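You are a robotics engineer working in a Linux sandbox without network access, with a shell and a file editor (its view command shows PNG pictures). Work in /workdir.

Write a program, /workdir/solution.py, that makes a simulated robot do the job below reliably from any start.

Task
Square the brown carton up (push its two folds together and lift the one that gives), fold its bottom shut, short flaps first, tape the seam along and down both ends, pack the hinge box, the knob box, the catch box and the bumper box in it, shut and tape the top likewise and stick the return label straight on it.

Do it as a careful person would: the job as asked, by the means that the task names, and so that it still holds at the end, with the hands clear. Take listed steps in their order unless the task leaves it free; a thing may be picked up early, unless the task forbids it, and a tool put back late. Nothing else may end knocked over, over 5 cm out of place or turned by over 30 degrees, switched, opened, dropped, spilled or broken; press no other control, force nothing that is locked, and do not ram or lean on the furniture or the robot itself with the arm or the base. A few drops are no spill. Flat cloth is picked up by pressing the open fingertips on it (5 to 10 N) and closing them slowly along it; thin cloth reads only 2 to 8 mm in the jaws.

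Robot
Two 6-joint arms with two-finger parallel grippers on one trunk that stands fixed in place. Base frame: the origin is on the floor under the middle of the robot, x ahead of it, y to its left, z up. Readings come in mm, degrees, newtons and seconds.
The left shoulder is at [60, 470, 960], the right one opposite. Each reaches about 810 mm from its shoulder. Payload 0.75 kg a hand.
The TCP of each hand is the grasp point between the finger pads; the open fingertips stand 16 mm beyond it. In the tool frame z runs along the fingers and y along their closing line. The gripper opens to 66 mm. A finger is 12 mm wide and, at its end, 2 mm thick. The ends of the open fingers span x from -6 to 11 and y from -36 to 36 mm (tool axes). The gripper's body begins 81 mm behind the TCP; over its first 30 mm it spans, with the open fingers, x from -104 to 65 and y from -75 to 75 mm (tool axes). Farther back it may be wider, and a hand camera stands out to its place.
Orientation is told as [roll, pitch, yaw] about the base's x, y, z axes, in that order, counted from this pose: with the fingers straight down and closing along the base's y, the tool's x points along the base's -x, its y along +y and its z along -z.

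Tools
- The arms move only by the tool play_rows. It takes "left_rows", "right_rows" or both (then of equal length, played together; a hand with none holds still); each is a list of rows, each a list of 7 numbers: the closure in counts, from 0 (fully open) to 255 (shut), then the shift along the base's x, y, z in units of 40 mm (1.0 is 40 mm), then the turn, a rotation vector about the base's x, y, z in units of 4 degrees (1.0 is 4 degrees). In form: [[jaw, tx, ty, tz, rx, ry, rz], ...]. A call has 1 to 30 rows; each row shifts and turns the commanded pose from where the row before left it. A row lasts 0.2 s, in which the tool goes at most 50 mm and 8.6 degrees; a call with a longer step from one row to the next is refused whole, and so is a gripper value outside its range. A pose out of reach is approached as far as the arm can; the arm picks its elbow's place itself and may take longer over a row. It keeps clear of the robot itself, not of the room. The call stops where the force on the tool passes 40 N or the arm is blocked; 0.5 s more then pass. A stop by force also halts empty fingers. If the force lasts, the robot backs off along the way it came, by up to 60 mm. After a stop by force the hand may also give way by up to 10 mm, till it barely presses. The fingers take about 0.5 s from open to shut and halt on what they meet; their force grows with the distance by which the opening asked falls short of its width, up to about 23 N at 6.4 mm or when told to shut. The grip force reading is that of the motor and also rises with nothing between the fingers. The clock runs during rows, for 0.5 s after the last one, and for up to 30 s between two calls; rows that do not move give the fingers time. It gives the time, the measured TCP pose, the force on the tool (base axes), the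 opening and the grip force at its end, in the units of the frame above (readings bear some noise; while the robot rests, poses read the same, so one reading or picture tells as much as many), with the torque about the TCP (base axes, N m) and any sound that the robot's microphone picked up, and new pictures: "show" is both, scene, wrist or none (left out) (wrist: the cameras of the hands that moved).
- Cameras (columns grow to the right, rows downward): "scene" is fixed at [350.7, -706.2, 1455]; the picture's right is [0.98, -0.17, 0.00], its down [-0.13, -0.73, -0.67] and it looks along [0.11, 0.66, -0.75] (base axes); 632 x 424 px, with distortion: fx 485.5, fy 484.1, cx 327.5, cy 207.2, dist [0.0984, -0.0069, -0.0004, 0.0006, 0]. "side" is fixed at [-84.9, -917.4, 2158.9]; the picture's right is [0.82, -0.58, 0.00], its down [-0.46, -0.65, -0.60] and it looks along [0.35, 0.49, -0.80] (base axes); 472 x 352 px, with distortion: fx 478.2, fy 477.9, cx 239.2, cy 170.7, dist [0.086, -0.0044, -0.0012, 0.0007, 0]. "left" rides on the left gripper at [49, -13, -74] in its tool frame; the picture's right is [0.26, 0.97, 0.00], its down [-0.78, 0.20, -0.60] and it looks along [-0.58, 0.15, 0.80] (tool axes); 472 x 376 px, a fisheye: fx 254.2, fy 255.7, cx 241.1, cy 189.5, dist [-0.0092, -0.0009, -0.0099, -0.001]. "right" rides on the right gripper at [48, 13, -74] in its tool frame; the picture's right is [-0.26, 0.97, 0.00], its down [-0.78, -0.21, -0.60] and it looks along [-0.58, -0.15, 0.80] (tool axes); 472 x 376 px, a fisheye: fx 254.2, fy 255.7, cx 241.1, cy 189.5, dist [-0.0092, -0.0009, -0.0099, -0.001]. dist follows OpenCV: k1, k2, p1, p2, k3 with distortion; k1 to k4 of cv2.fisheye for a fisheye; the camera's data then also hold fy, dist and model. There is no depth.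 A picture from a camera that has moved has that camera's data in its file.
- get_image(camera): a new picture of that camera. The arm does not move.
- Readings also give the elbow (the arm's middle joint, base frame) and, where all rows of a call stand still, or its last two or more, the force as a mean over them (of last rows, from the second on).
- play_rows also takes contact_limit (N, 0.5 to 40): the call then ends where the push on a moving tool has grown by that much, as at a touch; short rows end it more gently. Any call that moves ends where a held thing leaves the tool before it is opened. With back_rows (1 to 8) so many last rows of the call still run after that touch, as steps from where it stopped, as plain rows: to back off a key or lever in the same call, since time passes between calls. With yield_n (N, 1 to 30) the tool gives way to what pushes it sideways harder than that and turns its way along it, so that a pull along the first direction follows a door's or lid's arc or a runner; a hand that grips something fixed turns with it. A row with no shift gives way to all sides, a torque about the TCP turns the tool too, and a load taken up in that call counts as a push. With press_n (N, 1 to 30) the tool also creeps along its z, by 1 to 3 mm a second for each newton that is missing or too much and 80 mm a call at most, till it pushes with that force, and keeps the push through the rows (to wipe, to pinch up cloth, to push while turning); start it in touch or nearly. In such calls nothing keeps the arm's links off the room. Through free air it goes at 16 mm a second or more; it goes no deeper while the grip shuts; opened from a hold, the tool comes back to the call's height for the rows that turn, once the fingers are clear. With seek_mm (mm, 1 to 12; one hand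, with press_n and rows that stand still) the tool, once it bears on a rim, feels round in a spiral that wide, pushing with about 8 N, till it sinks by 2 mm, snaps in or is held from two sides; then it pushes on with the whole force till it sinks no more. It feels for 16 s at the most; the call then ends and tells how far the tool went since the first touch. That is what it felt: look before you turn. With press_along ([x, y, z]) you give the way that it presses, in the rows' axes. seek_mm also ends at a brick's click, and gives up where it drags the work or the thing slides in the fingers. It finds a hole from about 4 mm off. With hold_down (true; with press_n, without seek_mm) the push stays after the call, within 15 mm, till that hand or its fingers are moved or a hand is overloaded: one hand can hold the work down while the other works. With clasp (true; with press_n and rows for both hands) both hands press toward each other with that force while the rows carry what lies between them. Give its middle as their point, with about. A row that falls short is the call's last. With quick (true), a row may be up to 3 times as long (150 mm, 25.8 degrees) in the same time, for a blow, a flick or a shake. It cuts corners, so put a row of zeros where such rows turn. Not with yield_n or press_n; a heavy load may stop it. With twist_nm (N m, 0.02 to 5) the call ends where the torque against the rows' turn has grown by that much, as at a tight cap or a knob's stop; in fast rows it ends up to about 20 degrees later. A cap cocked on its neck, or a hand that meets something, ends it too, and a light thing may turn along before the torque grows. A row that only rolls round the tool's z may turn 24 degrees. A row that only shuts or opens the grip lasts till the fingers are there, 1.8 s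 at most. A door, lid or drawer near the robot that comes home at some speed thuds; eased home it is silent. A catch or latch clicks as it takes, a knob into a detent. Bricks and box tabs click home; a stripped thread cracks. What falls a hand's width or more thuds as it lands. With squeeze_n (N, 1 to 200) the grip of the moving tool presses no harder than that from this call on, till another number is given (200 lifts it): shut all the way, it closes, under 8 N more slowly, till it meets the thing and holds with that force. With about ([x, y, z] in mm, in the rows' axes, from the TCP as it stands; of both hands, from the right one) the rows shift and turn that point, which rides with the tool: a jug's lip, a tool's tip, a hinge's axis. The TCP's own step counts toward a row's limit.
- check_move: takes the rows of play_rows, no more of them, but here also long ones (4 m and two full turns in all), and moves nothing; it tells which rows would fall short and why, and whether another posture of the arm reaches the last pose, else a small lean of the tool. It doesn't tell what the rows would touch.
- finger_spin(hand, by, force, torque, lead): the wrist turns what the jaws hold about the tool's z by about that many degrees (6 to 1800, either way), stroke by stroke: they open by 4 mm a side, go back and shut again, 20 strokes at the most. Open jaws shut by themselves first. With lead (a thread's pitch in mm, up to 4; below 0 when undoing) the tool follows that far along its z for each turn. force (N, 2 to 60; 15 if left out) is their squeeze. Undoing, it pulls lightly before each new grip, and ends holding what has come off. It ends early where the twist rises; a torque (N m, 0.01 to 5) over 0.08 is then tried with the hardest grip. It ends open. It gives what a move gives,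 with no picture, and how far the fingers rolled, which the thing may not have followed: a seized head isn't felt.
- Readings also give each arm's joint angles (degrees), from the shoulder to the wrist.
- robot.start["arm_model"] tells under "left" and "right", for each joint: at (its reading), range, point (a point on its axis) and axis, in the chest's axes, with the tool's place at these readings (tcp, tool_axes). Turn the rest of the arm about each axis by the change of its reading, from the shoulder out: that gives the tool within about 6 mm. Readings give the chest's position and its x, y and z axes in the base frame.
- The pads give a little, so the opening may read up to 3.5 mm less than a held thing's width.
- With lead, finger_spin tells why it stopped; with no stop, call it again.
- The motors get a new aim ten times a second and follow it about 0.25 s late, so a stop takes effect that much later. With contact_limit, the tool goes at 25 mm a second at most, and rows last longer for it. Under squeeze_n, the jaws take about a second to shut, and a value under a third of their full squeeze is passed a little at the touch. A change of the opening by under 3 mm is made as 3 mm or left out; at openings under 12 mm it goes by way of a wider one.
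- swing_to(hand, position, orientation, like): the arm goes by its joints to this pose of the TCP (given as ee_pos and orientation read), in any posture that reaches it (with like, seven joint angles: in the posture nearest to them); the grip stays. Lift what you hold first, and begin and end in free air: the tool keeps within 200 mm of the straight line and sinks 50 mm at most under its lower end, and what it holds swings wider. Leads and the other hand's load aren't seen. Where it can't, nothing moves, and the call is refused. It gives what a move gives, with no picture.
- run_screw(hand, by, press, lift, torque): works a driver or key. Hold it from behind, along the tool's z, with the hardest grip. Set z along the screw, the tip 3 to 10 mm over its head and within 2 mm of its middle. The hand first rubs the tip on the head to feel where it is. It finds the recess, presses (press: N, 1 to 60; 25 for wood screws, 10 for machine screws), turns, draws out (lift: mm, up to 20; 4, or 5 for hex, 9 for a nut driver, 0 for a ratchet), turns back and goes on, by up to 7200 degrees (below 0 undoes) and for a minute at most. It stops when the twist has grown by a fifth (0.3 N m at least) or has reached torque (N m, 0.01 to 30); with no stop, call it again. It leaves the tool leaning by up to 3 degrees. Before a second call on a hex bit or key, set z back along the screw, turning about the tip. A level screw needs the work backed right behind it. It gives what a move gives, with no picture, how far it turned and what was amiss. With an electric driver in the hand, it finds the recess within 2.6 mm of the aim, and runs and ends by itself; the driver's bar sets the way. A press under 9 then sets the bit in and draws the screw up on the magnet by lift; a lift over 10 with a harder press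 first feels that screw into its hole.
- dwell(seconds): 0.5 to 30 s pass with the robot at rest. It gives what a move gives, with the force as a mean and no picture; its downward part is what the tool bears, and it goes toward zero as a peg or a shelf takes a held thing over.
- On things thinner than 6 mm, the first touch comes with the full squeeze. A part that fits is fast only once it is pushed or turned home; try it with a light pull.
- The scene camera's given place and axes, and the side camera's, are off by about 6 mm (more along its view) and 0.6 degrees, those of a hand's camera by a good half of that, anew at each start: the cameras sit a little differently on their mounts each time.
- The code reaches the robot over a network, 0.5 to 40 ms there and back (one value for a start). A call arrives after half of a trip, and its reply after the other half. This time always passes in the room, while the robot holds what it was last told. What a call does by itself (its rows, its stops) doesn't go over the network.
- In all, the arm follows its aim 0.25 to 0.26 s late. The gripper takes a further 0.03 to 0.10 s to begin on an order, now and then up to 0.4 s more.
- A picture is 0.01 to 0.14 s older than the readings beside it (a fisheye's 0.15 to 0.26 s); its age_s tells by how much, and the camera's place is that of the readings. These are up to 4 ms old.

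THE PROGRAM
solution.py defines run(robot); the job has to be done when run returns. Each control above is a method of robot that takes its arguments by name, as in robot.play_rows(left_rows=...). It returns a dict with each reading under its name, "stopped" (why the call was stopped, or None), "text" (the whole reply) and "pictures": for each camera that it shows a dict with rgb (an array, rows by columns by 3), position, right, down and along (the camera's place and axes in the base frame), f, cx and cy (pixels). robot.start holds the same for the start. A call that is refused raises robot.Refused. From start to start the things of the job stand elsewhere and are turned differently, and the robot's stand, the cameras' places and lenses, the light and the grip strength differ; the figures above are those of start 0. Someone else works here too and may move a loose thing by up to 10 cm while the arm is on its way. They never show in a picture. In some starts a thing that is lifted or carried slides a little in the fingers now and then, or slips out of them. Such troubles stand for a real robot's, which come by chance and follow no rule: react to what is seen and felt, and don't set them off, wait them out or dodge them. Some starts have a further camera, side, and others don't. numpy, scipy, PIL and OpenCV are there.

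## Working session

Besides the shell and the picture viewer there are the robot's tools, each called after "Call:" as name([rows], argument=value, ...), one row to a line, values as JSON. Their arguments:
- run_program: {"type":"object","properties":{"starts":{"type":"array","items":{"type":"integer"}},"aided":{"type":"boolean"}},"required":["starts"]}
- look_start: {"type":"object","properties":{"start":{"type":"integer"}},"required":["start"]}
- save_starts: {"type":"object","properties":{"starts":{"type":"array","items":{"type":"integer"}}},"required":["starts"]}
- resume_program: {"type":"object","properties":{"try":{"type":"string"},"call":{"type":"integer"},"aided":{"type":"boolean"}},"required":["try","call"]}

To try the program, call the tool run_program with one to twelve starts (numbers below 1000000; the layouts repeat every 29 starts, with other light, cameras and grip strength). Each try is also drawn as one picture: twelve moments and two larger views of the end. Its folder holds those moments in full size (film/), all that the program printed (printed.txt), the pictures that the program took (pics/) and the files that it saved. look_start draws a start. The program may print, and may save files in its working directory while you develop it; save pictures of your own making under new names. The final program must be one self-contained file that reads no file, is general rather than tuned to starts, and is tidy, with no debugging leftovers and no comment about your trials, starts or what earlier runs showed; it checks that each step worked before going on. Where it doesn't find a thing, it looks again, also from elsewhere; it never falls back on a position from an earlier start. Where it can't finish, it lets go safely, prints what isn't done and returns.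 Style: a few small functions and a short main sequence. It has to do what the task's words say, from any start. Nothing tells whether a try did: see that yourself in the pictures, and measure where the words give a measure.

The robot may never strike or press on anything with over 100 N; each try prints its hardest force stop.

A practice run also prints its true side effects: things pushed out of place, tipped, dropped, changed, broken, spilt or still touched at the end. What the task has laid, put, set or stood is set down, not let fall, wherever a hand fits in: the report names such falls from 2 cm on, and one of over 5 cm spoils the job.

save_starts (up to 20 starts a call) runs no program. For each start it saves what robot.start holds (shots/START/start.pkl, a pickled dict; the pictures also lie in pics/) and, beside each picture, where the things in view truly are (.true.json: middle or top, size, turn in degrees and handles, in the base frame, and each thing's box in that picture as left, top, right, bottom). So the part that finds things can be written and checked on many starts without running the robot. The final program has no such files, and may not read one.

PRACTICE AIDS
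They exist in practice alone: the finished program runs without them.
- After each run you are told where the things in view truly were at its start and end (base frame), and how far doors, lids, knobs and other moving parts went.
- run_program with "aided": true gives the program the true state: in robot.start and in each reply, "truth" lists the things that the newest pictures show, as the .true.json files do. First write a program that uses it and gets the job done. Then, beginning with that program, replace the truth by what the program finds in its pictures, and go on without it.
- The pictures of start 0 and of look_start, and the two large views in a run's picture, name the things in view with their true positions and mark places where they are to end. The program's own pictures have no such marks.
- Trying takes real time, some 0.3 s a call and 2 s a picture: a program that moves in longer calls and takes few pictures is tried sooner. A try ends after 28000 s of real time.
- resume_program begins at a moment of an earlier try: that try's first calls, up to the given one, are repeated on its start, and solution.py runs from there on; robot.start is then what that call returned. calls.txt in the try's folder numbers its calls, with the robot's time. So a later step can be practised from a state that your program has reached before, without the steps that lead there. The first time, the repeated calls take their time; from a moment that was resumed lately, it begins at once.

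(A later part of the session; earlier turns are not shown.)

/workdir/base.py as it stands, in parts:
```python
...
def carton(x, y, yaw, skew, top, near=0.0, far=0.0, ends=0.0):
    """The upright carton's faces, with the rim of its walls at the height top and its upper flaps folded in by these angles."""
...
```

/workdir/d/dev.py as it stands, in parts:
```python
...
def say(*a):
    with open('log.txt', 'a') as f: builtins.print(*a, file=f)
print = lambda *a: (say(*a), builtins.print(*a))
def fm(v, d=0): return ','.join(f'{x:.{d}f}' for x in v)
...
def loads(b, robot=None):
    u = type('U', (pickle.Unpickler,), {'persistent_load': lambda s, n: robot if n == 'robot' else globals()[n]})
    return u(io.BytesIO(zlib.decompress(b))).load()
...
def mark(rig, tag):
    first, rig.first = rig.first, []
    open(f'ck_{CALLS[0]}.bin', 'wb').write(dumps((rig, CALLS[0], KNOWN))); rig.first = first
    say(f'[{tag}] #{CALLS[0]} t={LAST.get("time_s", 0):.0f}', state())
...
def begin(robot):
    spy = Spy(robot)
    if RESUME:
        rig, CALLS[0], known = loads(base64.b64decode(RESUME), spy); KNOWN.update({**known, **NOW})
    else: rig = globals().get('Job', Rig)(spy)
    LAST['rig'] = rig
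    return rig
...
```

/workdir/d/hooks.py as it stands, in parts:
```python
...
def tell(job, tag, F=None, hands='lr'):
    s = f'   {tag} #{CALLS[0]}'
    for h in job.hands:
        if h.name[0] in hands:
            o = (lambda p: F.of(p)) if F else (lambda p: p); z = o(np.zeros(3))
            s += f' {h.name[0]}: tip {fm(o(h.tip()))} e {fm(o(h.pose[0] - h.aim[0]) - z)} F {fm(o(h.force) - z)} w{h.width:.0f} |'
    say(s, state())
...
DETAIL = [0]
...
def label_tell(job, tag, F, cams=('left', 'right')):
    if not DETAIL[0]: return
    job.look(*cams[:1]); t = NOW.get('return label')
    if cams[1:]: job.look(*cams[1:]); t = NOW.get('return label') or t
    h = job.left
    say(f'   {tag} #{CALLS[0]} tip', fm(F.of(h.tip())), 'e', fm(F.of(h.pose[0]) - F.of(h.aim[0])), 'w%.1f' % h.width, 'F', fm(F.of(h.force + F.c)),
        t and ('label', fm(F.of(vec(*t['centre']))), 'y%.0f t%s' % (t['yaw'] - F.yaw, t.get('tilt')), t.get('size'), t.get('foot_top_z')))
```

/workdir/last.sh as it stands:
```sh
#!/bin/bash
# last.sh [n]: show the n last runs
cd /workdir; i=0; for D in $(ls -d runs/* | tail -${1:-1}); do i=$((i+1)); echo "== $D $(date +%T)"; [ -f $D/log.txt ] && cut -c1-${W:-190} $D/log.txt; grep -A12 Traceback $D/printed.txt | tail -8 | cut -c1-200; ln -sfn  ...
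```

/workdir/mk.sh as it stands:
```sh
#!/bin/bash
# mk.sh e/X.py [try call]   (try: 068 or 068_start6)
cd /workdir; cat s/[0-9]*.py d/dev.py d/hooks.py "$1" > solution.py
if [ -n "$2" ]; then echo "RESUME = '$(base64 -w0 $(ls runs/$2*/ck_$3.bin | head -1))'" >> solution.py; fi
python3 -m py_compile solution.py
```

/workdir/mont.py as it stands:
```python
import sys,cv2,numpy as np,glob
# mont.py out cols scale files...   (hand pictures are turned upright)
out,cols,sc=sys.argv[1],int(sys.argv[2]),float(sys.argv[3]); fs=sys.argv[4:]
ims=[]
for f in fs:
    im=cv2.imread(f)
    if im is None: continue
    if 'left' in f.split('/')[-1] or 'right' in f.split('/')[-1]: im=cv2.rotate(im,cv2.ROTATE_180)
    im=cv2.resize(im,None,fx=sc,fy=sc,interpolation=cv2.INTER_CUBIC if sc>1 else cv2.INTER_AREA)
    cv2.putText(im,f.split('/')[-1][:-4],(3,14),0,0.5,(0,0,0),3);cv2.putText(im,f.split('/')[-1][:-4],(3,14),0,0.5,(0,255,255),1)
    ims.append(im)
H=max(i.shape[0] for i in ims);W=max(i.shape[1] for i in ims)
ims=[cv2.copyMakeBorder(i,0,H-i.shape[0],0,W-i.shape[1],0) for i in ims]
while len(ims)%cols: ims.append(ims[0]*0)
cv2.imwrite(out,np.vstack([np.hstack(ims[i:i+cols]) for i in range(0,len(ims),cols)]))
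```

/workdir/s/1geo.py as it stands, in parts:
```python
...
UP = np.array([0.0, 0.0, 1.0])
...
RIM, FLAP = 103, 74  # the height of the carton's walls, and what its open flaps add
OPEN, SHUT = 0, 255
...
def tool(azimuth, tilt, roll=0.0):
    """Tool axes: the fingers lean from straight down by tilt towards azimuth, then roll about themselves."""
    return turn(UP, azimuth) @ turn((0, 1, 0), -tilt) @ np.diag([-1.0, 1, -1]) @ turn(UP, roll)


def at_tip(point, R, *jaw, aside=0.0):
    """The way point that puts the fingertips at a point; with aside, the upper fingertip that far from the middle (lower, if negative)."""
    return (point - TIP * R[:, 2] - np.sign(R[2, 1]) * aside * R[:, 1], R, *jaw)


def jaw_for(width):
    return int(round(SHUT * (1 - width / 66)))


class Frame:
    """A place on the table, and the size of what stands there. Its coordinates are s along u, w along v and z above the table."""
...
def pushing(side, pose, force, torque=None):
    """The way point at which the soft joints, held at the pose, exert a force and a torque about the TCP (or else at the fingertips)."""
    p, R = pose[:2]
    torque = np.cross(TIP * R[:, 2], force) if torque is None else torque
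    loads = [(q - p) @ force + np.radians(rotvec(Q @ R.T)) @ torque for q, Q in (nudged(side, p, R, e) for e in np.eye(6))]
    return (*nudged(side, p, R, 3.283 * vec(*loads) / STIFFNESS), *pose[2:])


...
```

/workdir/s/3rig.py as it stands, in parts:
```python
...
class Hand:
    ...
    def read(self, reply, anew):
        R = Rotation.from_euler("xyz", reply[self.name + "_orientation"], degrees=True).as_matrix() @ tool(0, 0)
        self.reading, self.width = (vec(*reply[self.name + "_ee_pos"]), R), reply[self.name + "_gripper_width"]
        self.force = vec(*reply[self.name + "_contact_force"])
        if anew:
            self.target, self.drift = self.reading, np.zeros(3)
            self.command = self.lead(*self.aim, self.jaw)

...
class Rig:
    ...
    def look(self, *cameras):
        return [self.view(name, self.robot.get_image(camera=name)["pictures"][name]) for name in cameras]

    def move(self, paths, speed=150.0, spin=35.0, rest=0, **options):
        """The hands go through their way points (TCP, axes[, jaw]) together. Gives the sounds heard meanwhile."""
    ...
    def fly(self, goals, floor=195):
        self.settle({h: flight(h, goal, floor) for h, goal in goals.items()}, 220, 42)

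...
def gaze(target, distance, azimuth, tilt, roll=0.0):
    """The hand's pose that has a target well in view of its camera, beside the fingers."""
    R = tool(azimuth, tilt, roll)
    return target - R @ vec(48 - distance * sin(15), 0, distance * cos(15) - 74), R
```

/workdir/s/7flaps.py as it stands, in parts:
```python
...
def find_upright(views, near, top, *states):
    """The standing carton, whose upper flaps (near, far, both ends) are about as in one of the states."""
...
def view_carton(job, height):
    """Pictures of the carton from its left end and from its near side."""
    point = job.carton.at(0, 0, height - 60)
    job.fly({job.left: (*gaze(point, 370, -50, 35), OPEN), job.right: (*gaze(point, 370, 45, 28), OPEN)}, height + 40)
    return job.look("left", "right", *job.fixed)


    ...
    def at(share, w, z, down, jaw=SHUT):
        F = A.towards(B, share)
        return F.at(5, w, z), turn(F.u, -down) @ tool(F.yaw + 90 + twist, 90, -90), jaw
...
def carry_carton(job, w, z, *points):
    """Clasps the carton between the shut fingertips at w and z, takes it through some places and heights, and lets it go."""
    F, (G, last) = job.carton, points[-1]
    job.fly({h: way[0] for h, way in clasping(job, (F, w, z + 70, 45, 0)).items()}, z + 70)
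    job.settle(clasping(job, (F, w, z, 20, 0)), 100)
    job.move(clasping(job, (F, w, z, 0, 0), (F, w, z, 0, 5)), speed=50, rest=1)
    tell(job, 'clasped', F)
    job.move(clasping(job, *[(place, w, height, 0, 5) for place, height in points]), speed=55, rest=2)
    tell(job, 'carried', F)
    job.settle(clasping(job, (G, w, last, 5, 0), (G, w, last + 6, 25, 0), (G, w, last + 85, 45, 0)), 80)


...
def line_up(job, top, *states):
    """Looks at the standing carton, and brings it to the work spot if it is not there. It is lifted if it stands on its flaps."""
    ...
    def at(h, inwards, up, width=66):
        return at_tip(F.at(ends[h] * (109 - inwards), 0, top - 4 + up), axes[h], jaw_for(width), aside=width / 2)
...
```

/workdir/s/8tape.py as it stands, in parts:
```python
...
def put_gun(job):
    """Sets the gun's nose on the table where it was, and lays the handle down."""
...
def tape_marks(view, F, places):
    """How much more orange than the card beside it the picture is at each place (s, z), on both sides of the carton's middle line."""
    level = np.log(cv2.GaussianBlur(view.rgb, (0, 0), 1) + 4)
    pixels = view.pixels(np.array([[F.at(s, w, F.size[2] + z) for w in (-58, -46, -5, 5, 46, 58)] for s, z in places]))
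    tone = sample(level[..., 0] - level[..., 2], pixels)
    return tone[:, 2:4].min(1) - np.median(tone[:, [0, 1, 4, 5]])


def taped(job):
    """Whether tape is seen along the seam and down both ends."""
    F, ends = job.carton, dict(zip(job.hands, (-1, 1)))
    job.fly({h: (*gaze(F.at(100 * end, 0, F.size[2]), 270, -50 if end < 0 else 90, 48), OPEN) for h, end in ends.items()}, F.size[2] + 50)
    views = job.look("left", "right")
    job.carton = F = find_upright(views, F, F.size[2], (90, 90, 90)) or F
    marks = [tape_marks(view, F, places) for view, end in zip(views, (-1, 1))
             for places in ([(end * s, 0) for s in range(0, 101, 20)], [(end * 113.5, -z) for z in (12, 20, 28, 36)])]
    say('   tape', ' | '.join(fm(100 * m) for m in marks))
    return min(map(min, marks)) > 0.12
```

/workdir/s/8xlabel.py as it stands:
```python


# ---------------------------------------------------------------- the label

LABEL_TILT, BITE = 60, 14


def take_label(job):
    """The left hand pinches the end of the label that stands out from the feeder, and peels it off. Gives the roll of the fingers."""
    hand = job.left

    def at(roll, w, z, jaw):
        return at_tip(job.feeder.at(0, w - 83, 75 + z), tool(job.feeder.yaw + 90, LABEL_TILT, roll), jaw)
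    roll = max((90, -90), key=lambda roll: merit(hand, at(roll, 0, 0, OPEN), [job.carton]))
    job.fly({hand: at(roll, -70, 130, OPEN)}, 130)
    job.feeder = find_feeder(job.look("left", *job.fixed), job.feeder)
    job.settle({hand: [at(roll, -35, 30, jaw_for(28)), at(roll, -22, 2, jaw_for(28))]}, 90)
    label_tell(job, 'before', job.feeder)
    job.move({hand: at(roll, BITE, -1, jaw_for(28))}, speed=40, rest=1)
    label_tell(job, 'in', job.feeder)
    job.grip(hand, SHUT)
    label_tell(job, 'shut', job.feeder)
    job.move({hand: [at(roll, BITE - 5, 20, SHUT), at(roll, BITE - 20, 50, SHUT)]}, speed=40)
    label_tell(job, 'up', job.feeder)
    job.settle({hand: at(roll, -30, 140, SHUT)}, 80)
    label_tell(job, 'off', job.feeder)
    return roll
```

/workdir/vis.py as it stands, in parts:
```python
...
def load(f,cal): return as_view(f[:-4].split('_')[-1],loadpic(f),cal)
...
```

```bash
cd /workdir; W=250 ./last.sh | sed 's/ [Kflr][bt]f=9.//g'; ls P
```

```text
== runs/095_start16 01:16:04
[put_gun] #481 t=944  lw=88 carton:419,-29,792 y-50 t90
  #484_1 upright  369,-79,-49 err 7,2,1 0.83/144 1,103,89,90,90
   tape 29,31,34,38,40,44 | 88,86,84,82 | -13,-5,3,21,30,40 | 30,31,36,30
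False {'name': 'blue tape gun', 'centre': [427.0, -710.0, 769.0], 'size': [307.0, 125.0, 58.0], 'yaw': 3.0, 'tilt': 0, 'foot_top_z': [740.0, 798.0], 'handles': [[334.0, -733.0, 769.0]]}
  #489_2 upright  367,-76,-48 err 4,5,1 0.96/317 2,103,86,88,90
  #491 !! hands (99, 0) slack (-1, 'l', 0)
  #492 !! hands (99, 0) slack (-1, 'l', 0)
   clasped #492 l: tip -113,-2,88 e -5,-4,-4 F -12,2,1 w0 | r: tip 117,0,88 e 22,0,-1 F 8,6,-2 w0 |  lw=88 carton:419,-29,792 y-50 t90
   carried #493 l: tip -8,-58,84 e -8,-15,-7 F -9,-0,2 w0 | r: tip 222,-52,88 e 17,-0,2 F 4,-2,2 w0 |  lw=88 carton:476,-113,792 y-47 t90
  #499_3 upright  428,-162,-46 err 6,5,2 0.97/321 2,103,86,89,83
   clasped #502 l: tip -114,-5,90 e -6,-10,-3 F -11,0,-0 w0 | r: tip 116,-1,86 e 21,-5,-2 F 10,4,-2 w0 |  lw=88 carton:477,-114,792 y-47 t90
   carried #503 l: tip -113,-37,88 e -7,-10,-3 F -13,2,2 w0 | r: tip 118,-48,86 e 20,-4,-0 F 7,1,2 w0 |  lw=88 carton:477,-115,792 y-48 t90
  #509_4 upright  429,-165,-46 err 6,5,1 0.98/325 2,103,86,89,82
   clasped #512 l: tip -113,-5,91 e -5,-10,-2 F -9,-0,2 w0 | r: tip 118,-2,88 e 22,-6,-1 F 9,4,-1 w0 |  lw=88 carton:479,-117,792 y-47 t90
   carried #513 l: tip -115,-35,87 e -6,-8,-4 F -12,3,1 w0 | r: tip 116,-47,86 e 20,-5,-0 F 8,0,0 w0 |  lw=88 carton:478,-119,792 y-49 t90
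  #519_5 upright  427,-167,-48 err 6,5,1 0.97/328 2,103,86,89,83
   clasped #522 l: tip -113,-5,91 e -5,-9,-2 F -15,2,0 w0 | r: tip 118,-2,87 e 22,-5,-2 F 11,5,-2 w0 |  lw=88 carton:479,-121,792 y-49 t90
   carried #523 l: tip -114,-35,87 e -5,-8,-4 F -10,2,2 w0 | r: tip 117,-42,85 e 20,-5,-1 F 10,3,1 w0 |  lw=88 carton:478,-122,792 y-50 t90
  FAILED line_up the carton could not be brought to its place
[line_up] #524 t=1020  lw=88 carton:478,-122,792 y-50 t90
  File "solution.py", line 1505, in run
    job.spot = Frame(400, -190, -50, (227, 157, 103)); line_up(job, 103, (90, 90, 90))
                                                       ~~~~~~~^^^^^^^^^^^^^^^^^^^^^^^^
  File "solution.py", line 1383, in w
    try: return f(rig, *a, **k)
                ~^^^^^^^^^^^^^^
  File "solution.py", line 1014, in line_up
    raise Failed("the carton could not be brought to its place")
551_left.json
551_left.png
552_right.json
552_right.png
554_left.json
554_left.png
555_right.json
555_right.png
556_scene.json
556_scene.png
557_side.json
557_side.png
564_left.json
564_left.png
565_right.json
565_right.png
566_scene.json
566_scene.png
567_side.json
567_side.png
574_left.json
574_left.png
575_right.json
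575_right.png
576_scene.json
576_scene.png
577_side.json
577_side.png
584_left.json
584_left.png
585_right.json
585_right.png
586_scene.json
586_scene.png
587_side.json
587_side.png
```

```bash
cd /workdir; python3 mont.py v/a.png 2 1 P/551_left.png P/552_right.png P/554_left.png P/555_right.png
```

```text
(no output)
```

View /workdir/v/a.png

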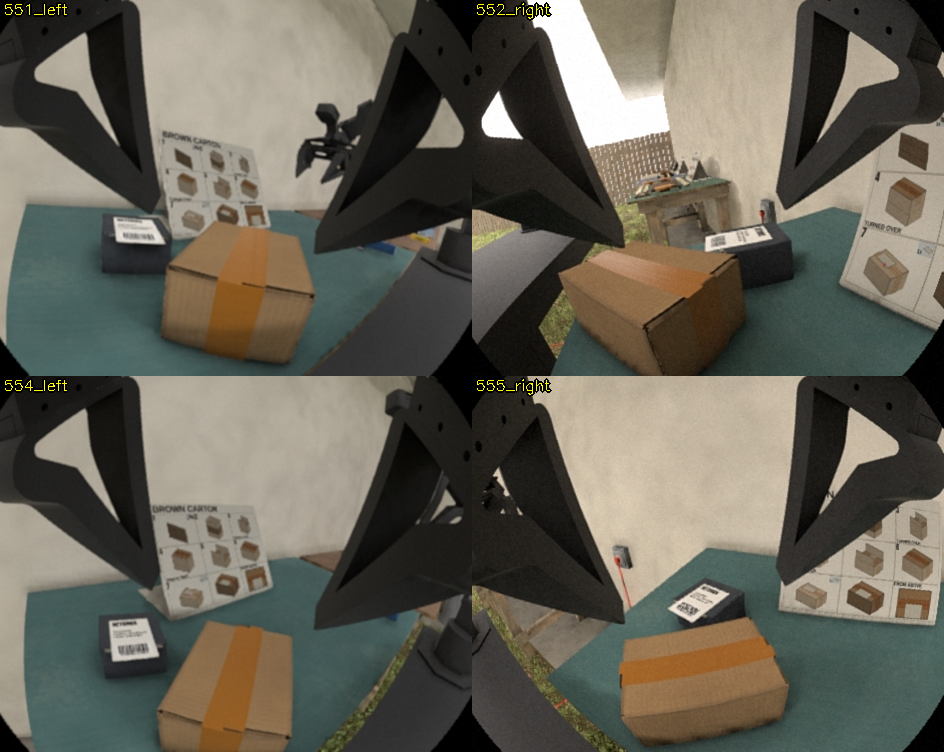

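```bash
cd /workdir; ls v | head -80 | tr '\n' ' '; python3 - <<'E'
import cv2
a=cv2.imread('P/555_right.png')[110:260,300:472]
cv2.imwrite('v/a.png',cv2.resize(a,None,fx=5,fy=5,interpolation=cv2.INTER_CUBIC))
E
grep -n "label" runs/095_start16/truth.jsonl | tail -1 | python3 -c "
import sys,json
l=sys.stdin.read(); l=l[l.index('{'):]
for t in json.loads(l)['truth']:
    if 'label' in t['name'] or t['name']=='brown carton': print(t)"; python3 -c "
import json,glob
for t in json.load(open(glob.glob('shots/16/*scene*.true.json')[0] if glob.glob('shots/16/*scene*.true.json') else glob.glob('shots/16/pics/*scene*.true.json')[0])):
    print(t if not isinstance(t,dict) else (t['name'], [k for k in t]))
" | head -30
```

```text
a.png b.png c.png cal.pkl jobs.bin lay.png m.png {'name': 'brown carton', 'centre': [478.0, -122.0, 792.0], 'size': [220.0, 101.0, 4.0], 'yaw': -50.0, 'tilt': 90, 'foot_top_z': [742.0, 843.0]}
{'name': 'return label', 'centre': [530.0, 22.0, 815.0], 'size': [76.0, 114.0, 0.0], 'yaw': -102.0, 'tilt': 0, 'foot_top_z': [814.0, 816.0]}
{'name': 'label feeder', 'centre': [556.0, 17.0, 777.0], 'size': [120.0, 118.0, 75.0], 'yaw': -102.0, 'tilt': 0, 'foot_top_z': [740.0, 815.0]}
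time_s
things
```

View /workdir/v/a.png

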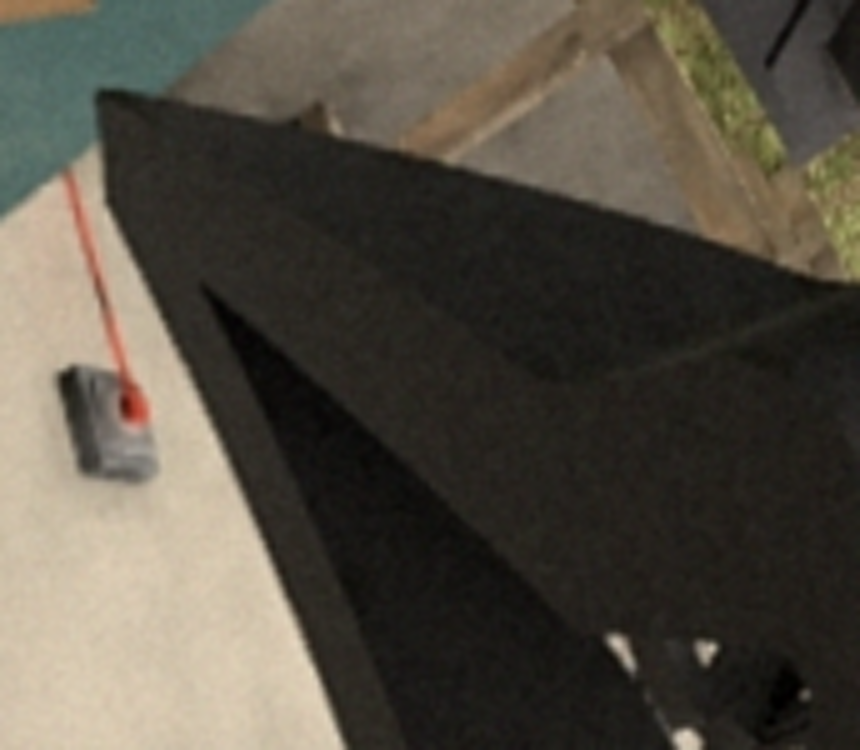

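```bash
cd /workdir; python3 - <<'E'
import cv2
a=cv2.imread('P/555_right.png')[::-1,::-1][170:256,300:472]
cv2.imwrite('v/a.png',cv2.resize(a,None,fx=5,fy=5,interpolation=cv2.INTER_CUBIC))
E
```

```text
(no output)
```

View /workdir/v/a.png

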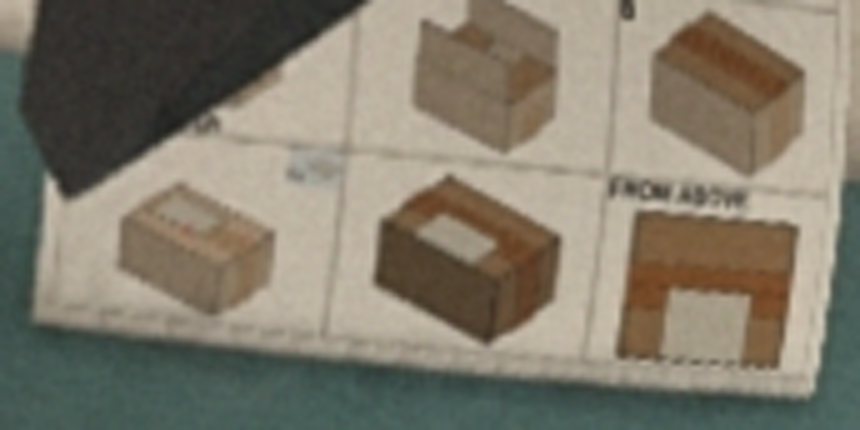

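```bash
cd /workdir; python3 - <<'E'
p='s/7flaps.py'; s=open(p).read()
s=s.replace('''    F, (G, last) = job.carton, points[-1]
''','''    F, (G, last), force = job.carton, points[-1], 5 if z > RIM else 10
''')
s=s.replace("(F, w, z, 0, 0), (F, w, z, 0, 5))","(F, w, z, 0, 0), (F, w, z, 0, force))").replace("[(place, w, height, 0, 5) for","[(place, w, height, 0, force) for")
open(p,'w').write(s)
p='s/8tape.py'; s=open(p).read()
a=s.index('def taped(job)')
s=s[:a]+'''def taped(job):
    """Whether tape is seen along the seam and down both ends."""
    F, ends = job.carton, dict(zip(job.hands, (-1, 1)))
    job.fly({h: (*gaze(F.at(100 * end, 0, F.size[2]), 270, -50 if end < 0 else 90, 48), OPEN) for h, end in ends.items()}, F.size[2] + 50)
    views = job.look("left", "right", *job.fixed)
    job.carton = F = find_upright(views, F, F.size[2], (90, 90, 90)) or F
    seam = np.max([tape_marks(view, F, [(s, 0) for s in range(-100, 101, 20)]) for view in views], axis=0)
    legs = [tape_marks(view, F, [(end * 113.5, -z) for z in (12, 20, 28, 36)]) for view, end in zip(views, (-1, 1))]
    say('   tape', ' | '.join(fm(100 * m) for m in (seam, *legs)))
    return min(*seam, *np.ravel(legs)) > 0.12
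'''
open(p,'w').write(s)
E
cat > e/b8.py <<'E'
def run(robot):
    job = begin(robot); DETAIL[0] = 1; left, right = job.hands
    put_gun(job); say(taped(job))
    job.spot = Frame(400, -190, -50, (227, 157, 103)); line_up(job, 103, (90, 90, 90))
    job.fly({right: (*gaze(job.feeder.at(0, -90, 90), 260, 60, 62), OPEN)}, 140); mark(job, 'ready')
    roll = take_label(job); say(roll); mark(job, 'label')
E
./mk.sh e/b8.py 093_start16 477
```

```text
(no output)
```

Call:
resume_program(try="093_start16", call=477, aided=true)

```text
start 16: the program ran to its end; ended at 991 s after 44 calls; force stops 0; side effects: return label is still touched; picture: runs/096_start16/film.png
truly, at the start (base frame, mm): brown carton middle [363.0, -314.0, 742.0], turned -68.0 degrees; hinge box middle [572.0, -130.0, 755.0], turned 54.0 degrees; brown carton inside top [322.0, -331.0, 818.0], turned -68.0 degrees; knob box middle [420.0, -51.0, 760.0], turned 133.0 degrees; catch box middle [406.0, 128.0, 754.0], turned -17.0 degrees; bumper box middle [292.0, -99.0, 752.0], turned 52.0 degrees; return label middle [530.0, 22.0, 815.0], turned -102.0 degrees; brown carton left wall middle [350.0, -282.0, 748.0], turned to 2.0 degrees (shut 90.0, open 0.0); brown carton left bottom flap middle [271.0, -314.0, 748.0], turned to 0.0 degrees (shut 90.0, open 0.0); brown carton front bottom flap middle [281.0, -348.0, 742.0], turned to 0.0 degrees (shut 90.0, open 0.0); brown carton back wall middle [420.0, -453.0, 751.0], turned to 178.0 degrees (shut 90.0, open 0.0); brown carton left top flap middle [428.0, -249.0, 748.0], turned to 0.0 degrees (shut 90.0, open 0.0); brown carton front top flap middle [445.0, -280.0, 742.0], turned to 0.0 degrees (shut 90.0, open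 0.0); brown carton back bottom flap middle [338.0, -487.0, 751.0], turned to 0.0 degrees (shut 90.0, open 0.0); brown carton back top flap middle [503.0, -419.0, 751.0], turned to 0.0 degrees (shut 90.0, open 0.0); brown carton right wall middle [434.0, -486.0, 744.0], turned to 2.0 degrees (shut 90.0, open 0.0)
truly, at the end (base frame, mm): brown carton middle [449.0, -142.0, 792.0], turned -50.0 degrees; return label middle [474.0, 34.0, 923.0], turned -102.0 degrees; brown carton left top flap middle [346.0, -137.0, 839.0], turned to 90.0 degrees (shut 90.0, open 0.0); brown carton front top flap middle [420.0, -167.0, 843.0], turned to 90.3 degrees (shut 90.0, open 0.0); brown carton left wall middle [320.0, -109.0, 792.0], turned to 87.6 degrees (shut 90.0, open 0.0); brown carton back top flap middle [365.0, -222.0, 843.0], turned to 90.0 degrees (shut 90.0, open 0.0); brown carton right top flap middle [439.0, -251.0, 839.0], turned to 90.0 degrees (shut 90.0, open 0.0); brown carton back wall middle [336.0, -246.0, 792.0], turned to 92.4 degrees (shut 90.0, open 0.0); brown carton back bottom flap middle [365.0, -222.0, 742.0], turned to 90.0 degrees (shut 90.0, open 0.0); brown carton right wall middle [465.0, -280.0, 792.0], turned to 87.6 degrees (shut 90.0, open 0.0); label feeder middle [556.0, 17.0, 777.0], turned -102.0 degrees; leaflet middle [766.0, -317.0, 873.0], turned -84.0 degrees
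truly, parts that move: brown carton left wall turns from 90 (shut) to 0 (open) degrees: 2 at the start, 2 to 87.6 on the way, 87.6 at the end; brown carton left bottom flap turns from 90 (shut) to 0 (open) degrees: 0 at the start, 0 to 0 on the way, 0 at the end; brown carton front bottom flap turns from 90 (shut) to 0 (open) degrees: 0 at the start, 0 to 0 on the way, 0 at the end; brown carton back wall turns from 90 (shut) to 0 (open) degrees: 178 at the start, 92.4 to 178 on the way, 92.4 at the end; brown carton left top flap turns from 90 (shut) to 0 (open) degrees: 0 at the start, 0 to 90 on the way, 90 at the end; brown carton front top flap turns from 90 (shut) to 0 (open) degrees: 0 at the start, 0 to 90.3 on the way, 90.3 at the end; brown carton back bottom flap turns from 90 (shut) to 0 (open) degrees: 0 at the start, 0 to 90 on the way, 90 at the end; brown carton back top flap turns from 90 (shut) to 0 (open) degrees: 0 at the start, 0 to 90.1 on the way, 90 at the end
```

```bash
cd /workdir; W=250 ./last.sh | sed 's/ [Kflr][bt]f=9.//g'; ls P | grep png | tail -14 | tr '\n' ' '
```

```text
== runs/096_start16 01:19:35
[put_gun] #481 t=944  lw=88 carton:419,-29,792 y-50 t90
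  #486_1 upright  369,-79,-48 err 6,2,1 0.92/326 2,103,89,90,84
   tape 66,74,73,73,72,70,69,68,67,66,61 | 88,86,84,83 | 31,31,35,35
True
  #491_2 upright  367,-76,-48 err 4,5,1 0.96/318 2,103,86,88,90
  #493 !! hands (99, 0) slack (-1, 'l', 0)
  #494 !! hands (99, 0) slack (-1, 'l', 0)
   clasped #494 l: tip -113,-2,89 e -10,-7,-7 F -15,-0,-1 w0 | r: tip 116,1,88 e 39,1,-2 F 12,2,-3 w0 |  lw=88 carton:419,-29,792 y-50 t90
   carried #495 l: tip -9,-60,85 e -14,-21,-11 F -19,3,2 w0 | r: tip 221,-53,89 e 32,-3,2 F 8,-3,3 w0 |  lw=88 carton:449,-142,792 y-50 t90 inside:391,-192,748 y-50
  #501_3 upright  399,-189,-48 err 6,5,2 0.96/325 2,103,86,88,90
[line_up] #501 t=972  lw=88 carton:449,-142,792 y-50 t90
[ready] #502 t=977  lw=88 carton:449,-142,792 y-50 t90
  #506_4 feeder  557,25,-102 err 2,9,0 0.83/40 
   before #509 tip -0,-104,79 e -0,1,2 w27.9 F -2,-4,1 ('label', '9,-26,75', 'y-0 t0', [76.0, 114.0, 0.0], [814.0, 816.0])
   in #512 tip 0,-68,76 e 0,1,2 w27.9 F -4,-4,2 ('label', '9,-26,75', 'y-0 t0', [76.0, 114.0, 0.0], [814.0, 816.0])
   shut #515 tip 1,-65,86 e 1,4,11 w0.2 F -8,-10,13 ('label', '8,-23,84', 'y1 t0', [76.0, 114.0, 0.0], [815.0, 833.0])
   up #518 tip 2,-89,123 e 2,0,-2 w0.0 F 4,5,-3 ('label', '9,-52,102', 'y-0 t30', [76.0, 114.0, 0.0], [815.0, 870.0])
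   off #521 tip 1,-114,213 e 1,-1,-2 w0.0 F 1,1,-4 ('label', '8,-83,183', 'y-0 t43', [76.0, 114.0, 0.0], [886.0, 959.0])
90
[label] #521 t=991  lw=88 carton:449,-142,792 y-50 t90
569_side.png 572_left.png 573_scene.png 574_side.png 576_left.png 577_right.png 579_left.png 580_right.png 582_left.png 583_right.png 585_left.png 586_right.png 588_left.png 589_right.png 
```

```bash
cd /workdir; python3 mont.py v/a.png 4 0.7 P/572_left.png P/576_left.png P/579_left.png P/582_left.png P/577_right.png P/580_right.png P/583_right.png P/586_right.png P/585_left.png P/588_left.png P/589_right.png
```

```text
(no output)
```

View /workdir/v/a.png

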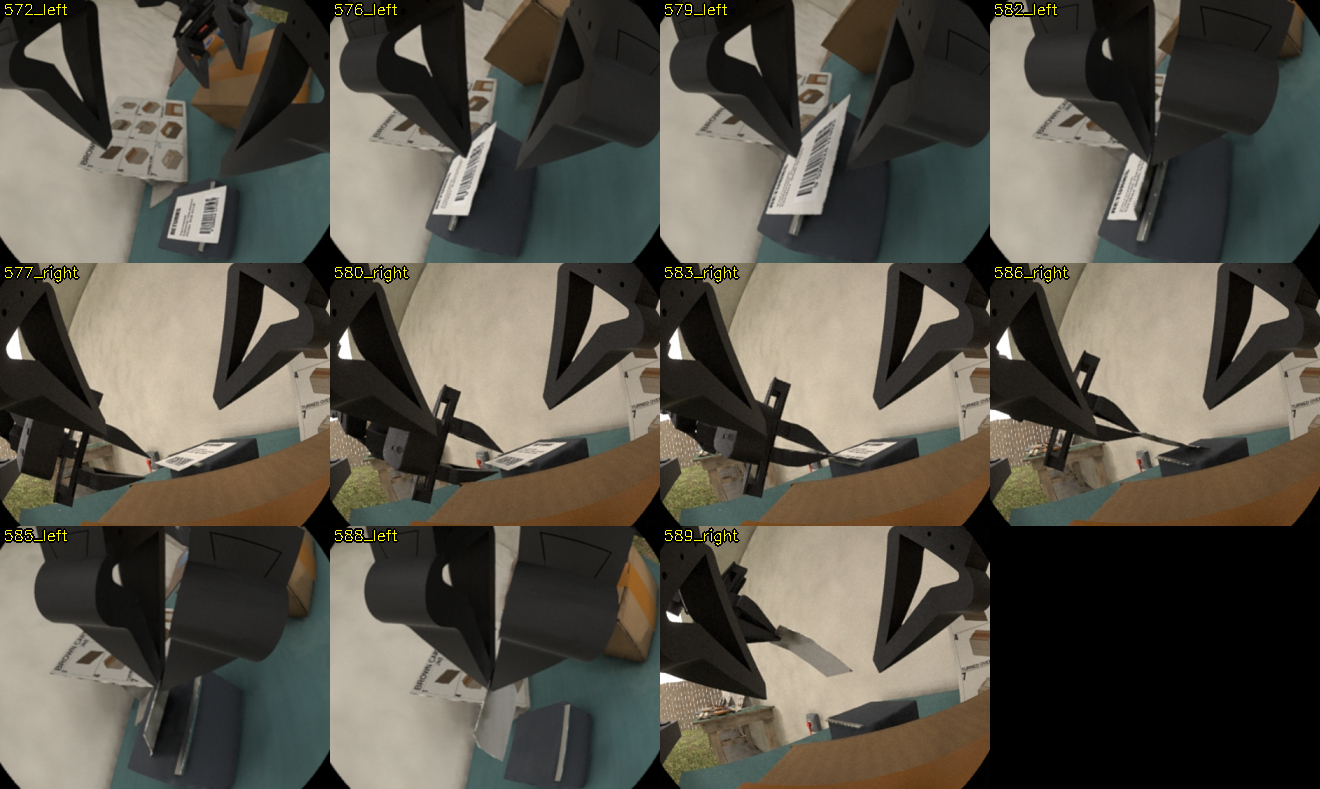

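```bash
cd /workdir; cat >> s/8xlabel.py <<'E'


def lay_label(job, roll):
    """The left hand lays the label on the far flap, free end first, and lets go while the right holds it down."""
    F, (left, right) = job.carton, job.hands
    held = lambda s, z, jaw=SHUT: at_tip(F.at(s, BESIDE, RIM + z), tool(F.yaw, LABEL_TILT, roll), jaw)
    on = lambda s, z, force: pushing("right", at_tip(F.at(s, BESIDE, RIM + z), tool(F.yaw + 130, 30), SHUT), -force * UP)
    job.fly({left: held(-15, 110)}, RIM + 60)
    label_tell(job, 'above', F)
    job.move({left: held(-15, 68)}, speed=40, rest=1)
    label_tell(job, 'touch', F)
    job.move({left: [held(-24, 55), held(-35, 35)]}, speed=30, rest=1)
    label_tell(job, 'half', F)
    job.move({left: [held(-40, 18), held(-42, 5)]}, speed=30, rest=1)
    label_tell(job, 'down', F)
    job.fly({right: on(25, 40, 0)}, RIM + 40)
    job.move({right: [on(25, 3, 0), on(25, 0, 6), on(48, 0, 6), on(5, 0, 6)]}, speed=40, rest=1)
    label_tell(job, 'pressed', F); tell(job, '', F)
    job.move({left: held(-42, 10, jaw_for(14))}, speed=30, rest=2)
    label_tell(job, 'open', F)
    job.move({left: held(-75, 10, jaw_for(14))}, speed=30, rest=1)
    label_tell(job, 'back', F)
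    job.move({left: held(-120, 60, jaw_for(14))}, speed=80)
    job.move({right: [on(-50, 0, 6), on(-50, 30, 0)]}, speed=40, rest=1)
    label_tell(job, 'wiped', F)
E
sed -i 's/^LABEL_TILT, BITE = 60, 14/LABEL_TILT, BITE, BESIDE = 60, 14, 30/' s/8xlabel.py
cat > e/b9.py <<'E'
def run(robot):
    job = begin(robot); DETAIL[0] = 1; left, right = job.hands
    job.fly({right: (*gaze(job.carton.at(0, 30, 130), 250, 50, 55), OPEN)}, 140)
    lay_label(job, 90); mark(job, 'laid')
    view_carton(job, 130); label_tell(job, 'end', job.carton)
E
./mk.sh e/b9.py 096_start16 521
```

```text
(no output)
```

Call:
resume_program(try="096_start16", call=521, aided=true)

```text
start 16: the program ran to its end; ended at 1022 s after 34 calls; force stops 0; side effects: none; picture: runs/097_start16/film.png
truly, at the start (base frame, mm): brown carton middle [363.0, -314.0, 742.0], turned -68.0 degrees; hinge box middle [572.0, -130.0, 755.0], turned 54.0 degrees; brown carton inside top [322.0, -331.0, 818.0], turned -68.0 degrees; knob box middle [420.0, -51.0, 760.0], turned 133.0 degrees; catch box middle [406.0, 128.0, 754.0], turned -17.0 degrees; bumper box middle [292.0, -99.0, 752.0], turned 52.0 degrees; return label middle [530.0, 22.0, 815.0], turned -102.0 degrees; brown carton left wall middle [350.0, -282.0, 748.0], turned to 2.0 degrees (shut 90.0, open 0.0); brown carton left bottom flap middle [271.0, -314.0, 748.0], turned to 0.0 degrees (shut 90.0, open 0.0); brown carton front bottom flap middle [281.0, -348.0, 742.0], turned to 0.0 degrees (shut 90.0, open 0.0); brown carton back wall middle [420.0, -453.0, 751.0], turned to 178.0 degrees (shut 90.0, open 0.0); brown carton left top flap middle [428.0, -249.0, 748.0], turned to 0.0 degrees (shut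 90.0, open 0.0); brown carton front top flap middle [445.0, -280.0, 742.0], turned to 0.0 degrees (shut 90.0, open 0.0); brown carton back bottom flap middle [338.0, -487.0, 751.0], turned to 0.0 degrees (shut 90.0, open 0.0); brown carton back top flap middle [503.0, -419.0, 751.0], turned to 0.0 degrees (shut 90.0, open 0.0); brown carton right wall middle [434.0, -486.0, 744.0], turned to 2.0 degrees (shut 90.0, open 0.0)
truly, at the end (base frame, mm): brown carton middle [424.0, -111.0, 792.0], turned -49.0 degrees; return label middle [391.0, -146.0, 846.0], turned -137.0 degrees; brown carton left top flap middle [321.0, -108.0, 839.0], turned to 90.0 degrees (shut 90.0, open 0.0); brown carton left wall middle [294.0, -80.0, 792.0], turned to 87.6 degrees (shut 90.0, open 0.0); brown carton front top flap middle [395.0, -136.0, 843.0], turned to 90.3 degrees (shut 90.0, open 0.0); brown carton back top flap middle [341.0, -192.0, 843.0], turned to 89.9 degrees (shut 90.0, open 0.0); brown carton right top flap middle [416.0, -220.0, 839.0], turned to 90.0 degrees (shut 90.0, open 0.0); brown carton back wall middle [313.0, -217.0, 792.0], turned to 92.4 degrees (shut 90.0, open 0.0); brown carton right wall middle [442.0, -248.0, 792.0], turned to 87.6 degrees (shut 90.0, open 0.0); brown carton back bottom flap middle [341.0, -192.0, 742.0], turned to 90.0 degrees (shut 90.0, open 0.0); label feeder middle [556.0, 17.0, 777.0], turned -102.0 degrees
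truly, parts that move: brown carton left wall turns from 90 (shut) to 0 (open) degrees: 2 at the start, 2 to 87.6 on the way, 87.6 at the end; brown carton left bottom flap turns from 90 (shut) to 0 (open) degrees: 0 at the start, 0 to 89.7 on the way, 89.7 at the end; brown carton front bottom flap turns from 90 (shut) to 0 (open) degrees: 0 at the start, 0 to 90 on the way, 90 at the end; brown carton back wall turns from 90 (shut) to 0 (open) degrees: 178 at the start, 92.4 to 178 on the way, 92.4 at the end; brown carton left top flap turns from 90 (shut) to 0 (open) degrees: 0 at the start, 0 to 90 on the way, 90 at the end; brown carton front top flap turns from 90 (shut) to 0 (open) degrees: 0 at the start, 0 to 90.3 on the way, 90.3 at the end; brown carton back bottom flap turns from 90 (shut) to 0 (open) degrees: 0 at the start, 0 to 90 on the way, 90 at the end; brown carton back top flap turns from 90 (shut) to 0 (open) degrees: 0 at the start, 0 to 90.1 on the way, 89.9 at the end
```

```bash
cd /workdir; W=250 ./last.sh | sed 's/ [Kflr][bt]f=9.//g'; ls P | grep png | tr '\n' ' '
```

```text
== runs/097_start16 01:23:39
   above #525 tip -15,32,214 e 0,2,1 w0.0 F -7,3,0 ('label', '18,22,183', 'y-90 t44', [76.0, 114.0, 0.0], [886.0, 960.0])
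   touch #528 tip -16,30,171 e -1,0,-0 w0.0 F 1,-0,1 ('label', '19,21,141', 'y-90 t42', [76.0, 114.0, 0.0], [845.0, 917.0])
   half #531 tip -36,31,135 e -1,1,-3 w0.0 F 6,-2,-4 ('label', '7,22,123', 'y-90 t18', [76.0, 114.0, 0.0], [845.0, 881.0])
   down #534 tip -39,29,118 e 3,-1,9 w0.0 F -3,0,8 ('label', '4,21,114', 'y-90 t0', [76.0, 114.0, 0.0], [844.0, 864.0])
   pressed #538 tip -39,29,117 e 2,-1,9 w0.2 F -2,2,7 ('label', '4,21,114', 'y-90 t0', [76.0, 114.0, 0.0], [844.0, 863.0])
    #538 l: tip -39,29,117 e 2,-1,9 F -2,2,7 w0 | r: tip 21,31,107 e 16,6,12 F 7,2,7 w0 |  lw=88 carton:449,-143,792 y-50 t90 inside:391,-192,748 y-50
   open #541 tip -42,30,113 e 0,-0,0 w13.9 F 6,-2,-4 ('label', '1,21,109', 'y-90 t0', [76.0, 114.0, 0.0], [844.0, 853.0])
   back #544 tip -74,30,113 e 1,-0,0 w13.9 F 6,-2,-3 ('label', '-0,21,106', 'y-90 t0', [76.0, 114.0, 0.0], [844.0, 847.0])
   wiped #548 tip -121,29,161 e -1,-1,-2 w14.1 F 5,-2,-3 ('label', '-37,23,106', 'y-89 t0', [76.0, 114.0, 0.0], [844.0, 847.0])
[laid] #548 t=1018  lw=88 carton:424,-111,792 y-49 t90 inside:366,-162,748 y-49
   end #555 tip -192,6,262 e 0,-1,0 w66.0 F 2,-2,-3 ('label', '-37,23,106', 'y-89 t0', [76.0, 114.0, 0.0], [844.0, 847.0])
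591_right.png 594_left.png 595_right.png 597_left.png 598_right.png 600_left.png 601_right.png 603_left.png 604_right.png 607_left.png 608_right.png 610_left.png 611_right.png 613_left.png 614_right.png 617_left.png 618_right.png 620_left.png 621_right.png 622_scene.png 623_side.png 624_left.png 625_right.png 
```

```bash
cd /workdir; python3 mont.py v/a.png 4 0.7 P/598_right.png P/601_right.png P/604_right.png P/608_right.png P/611_right.png P/614_right.png P/618_right.png P/617_left.png P/620_left.png P/621_right.png P/607_left.png P/613_left.png
```

```text
(no output)
```

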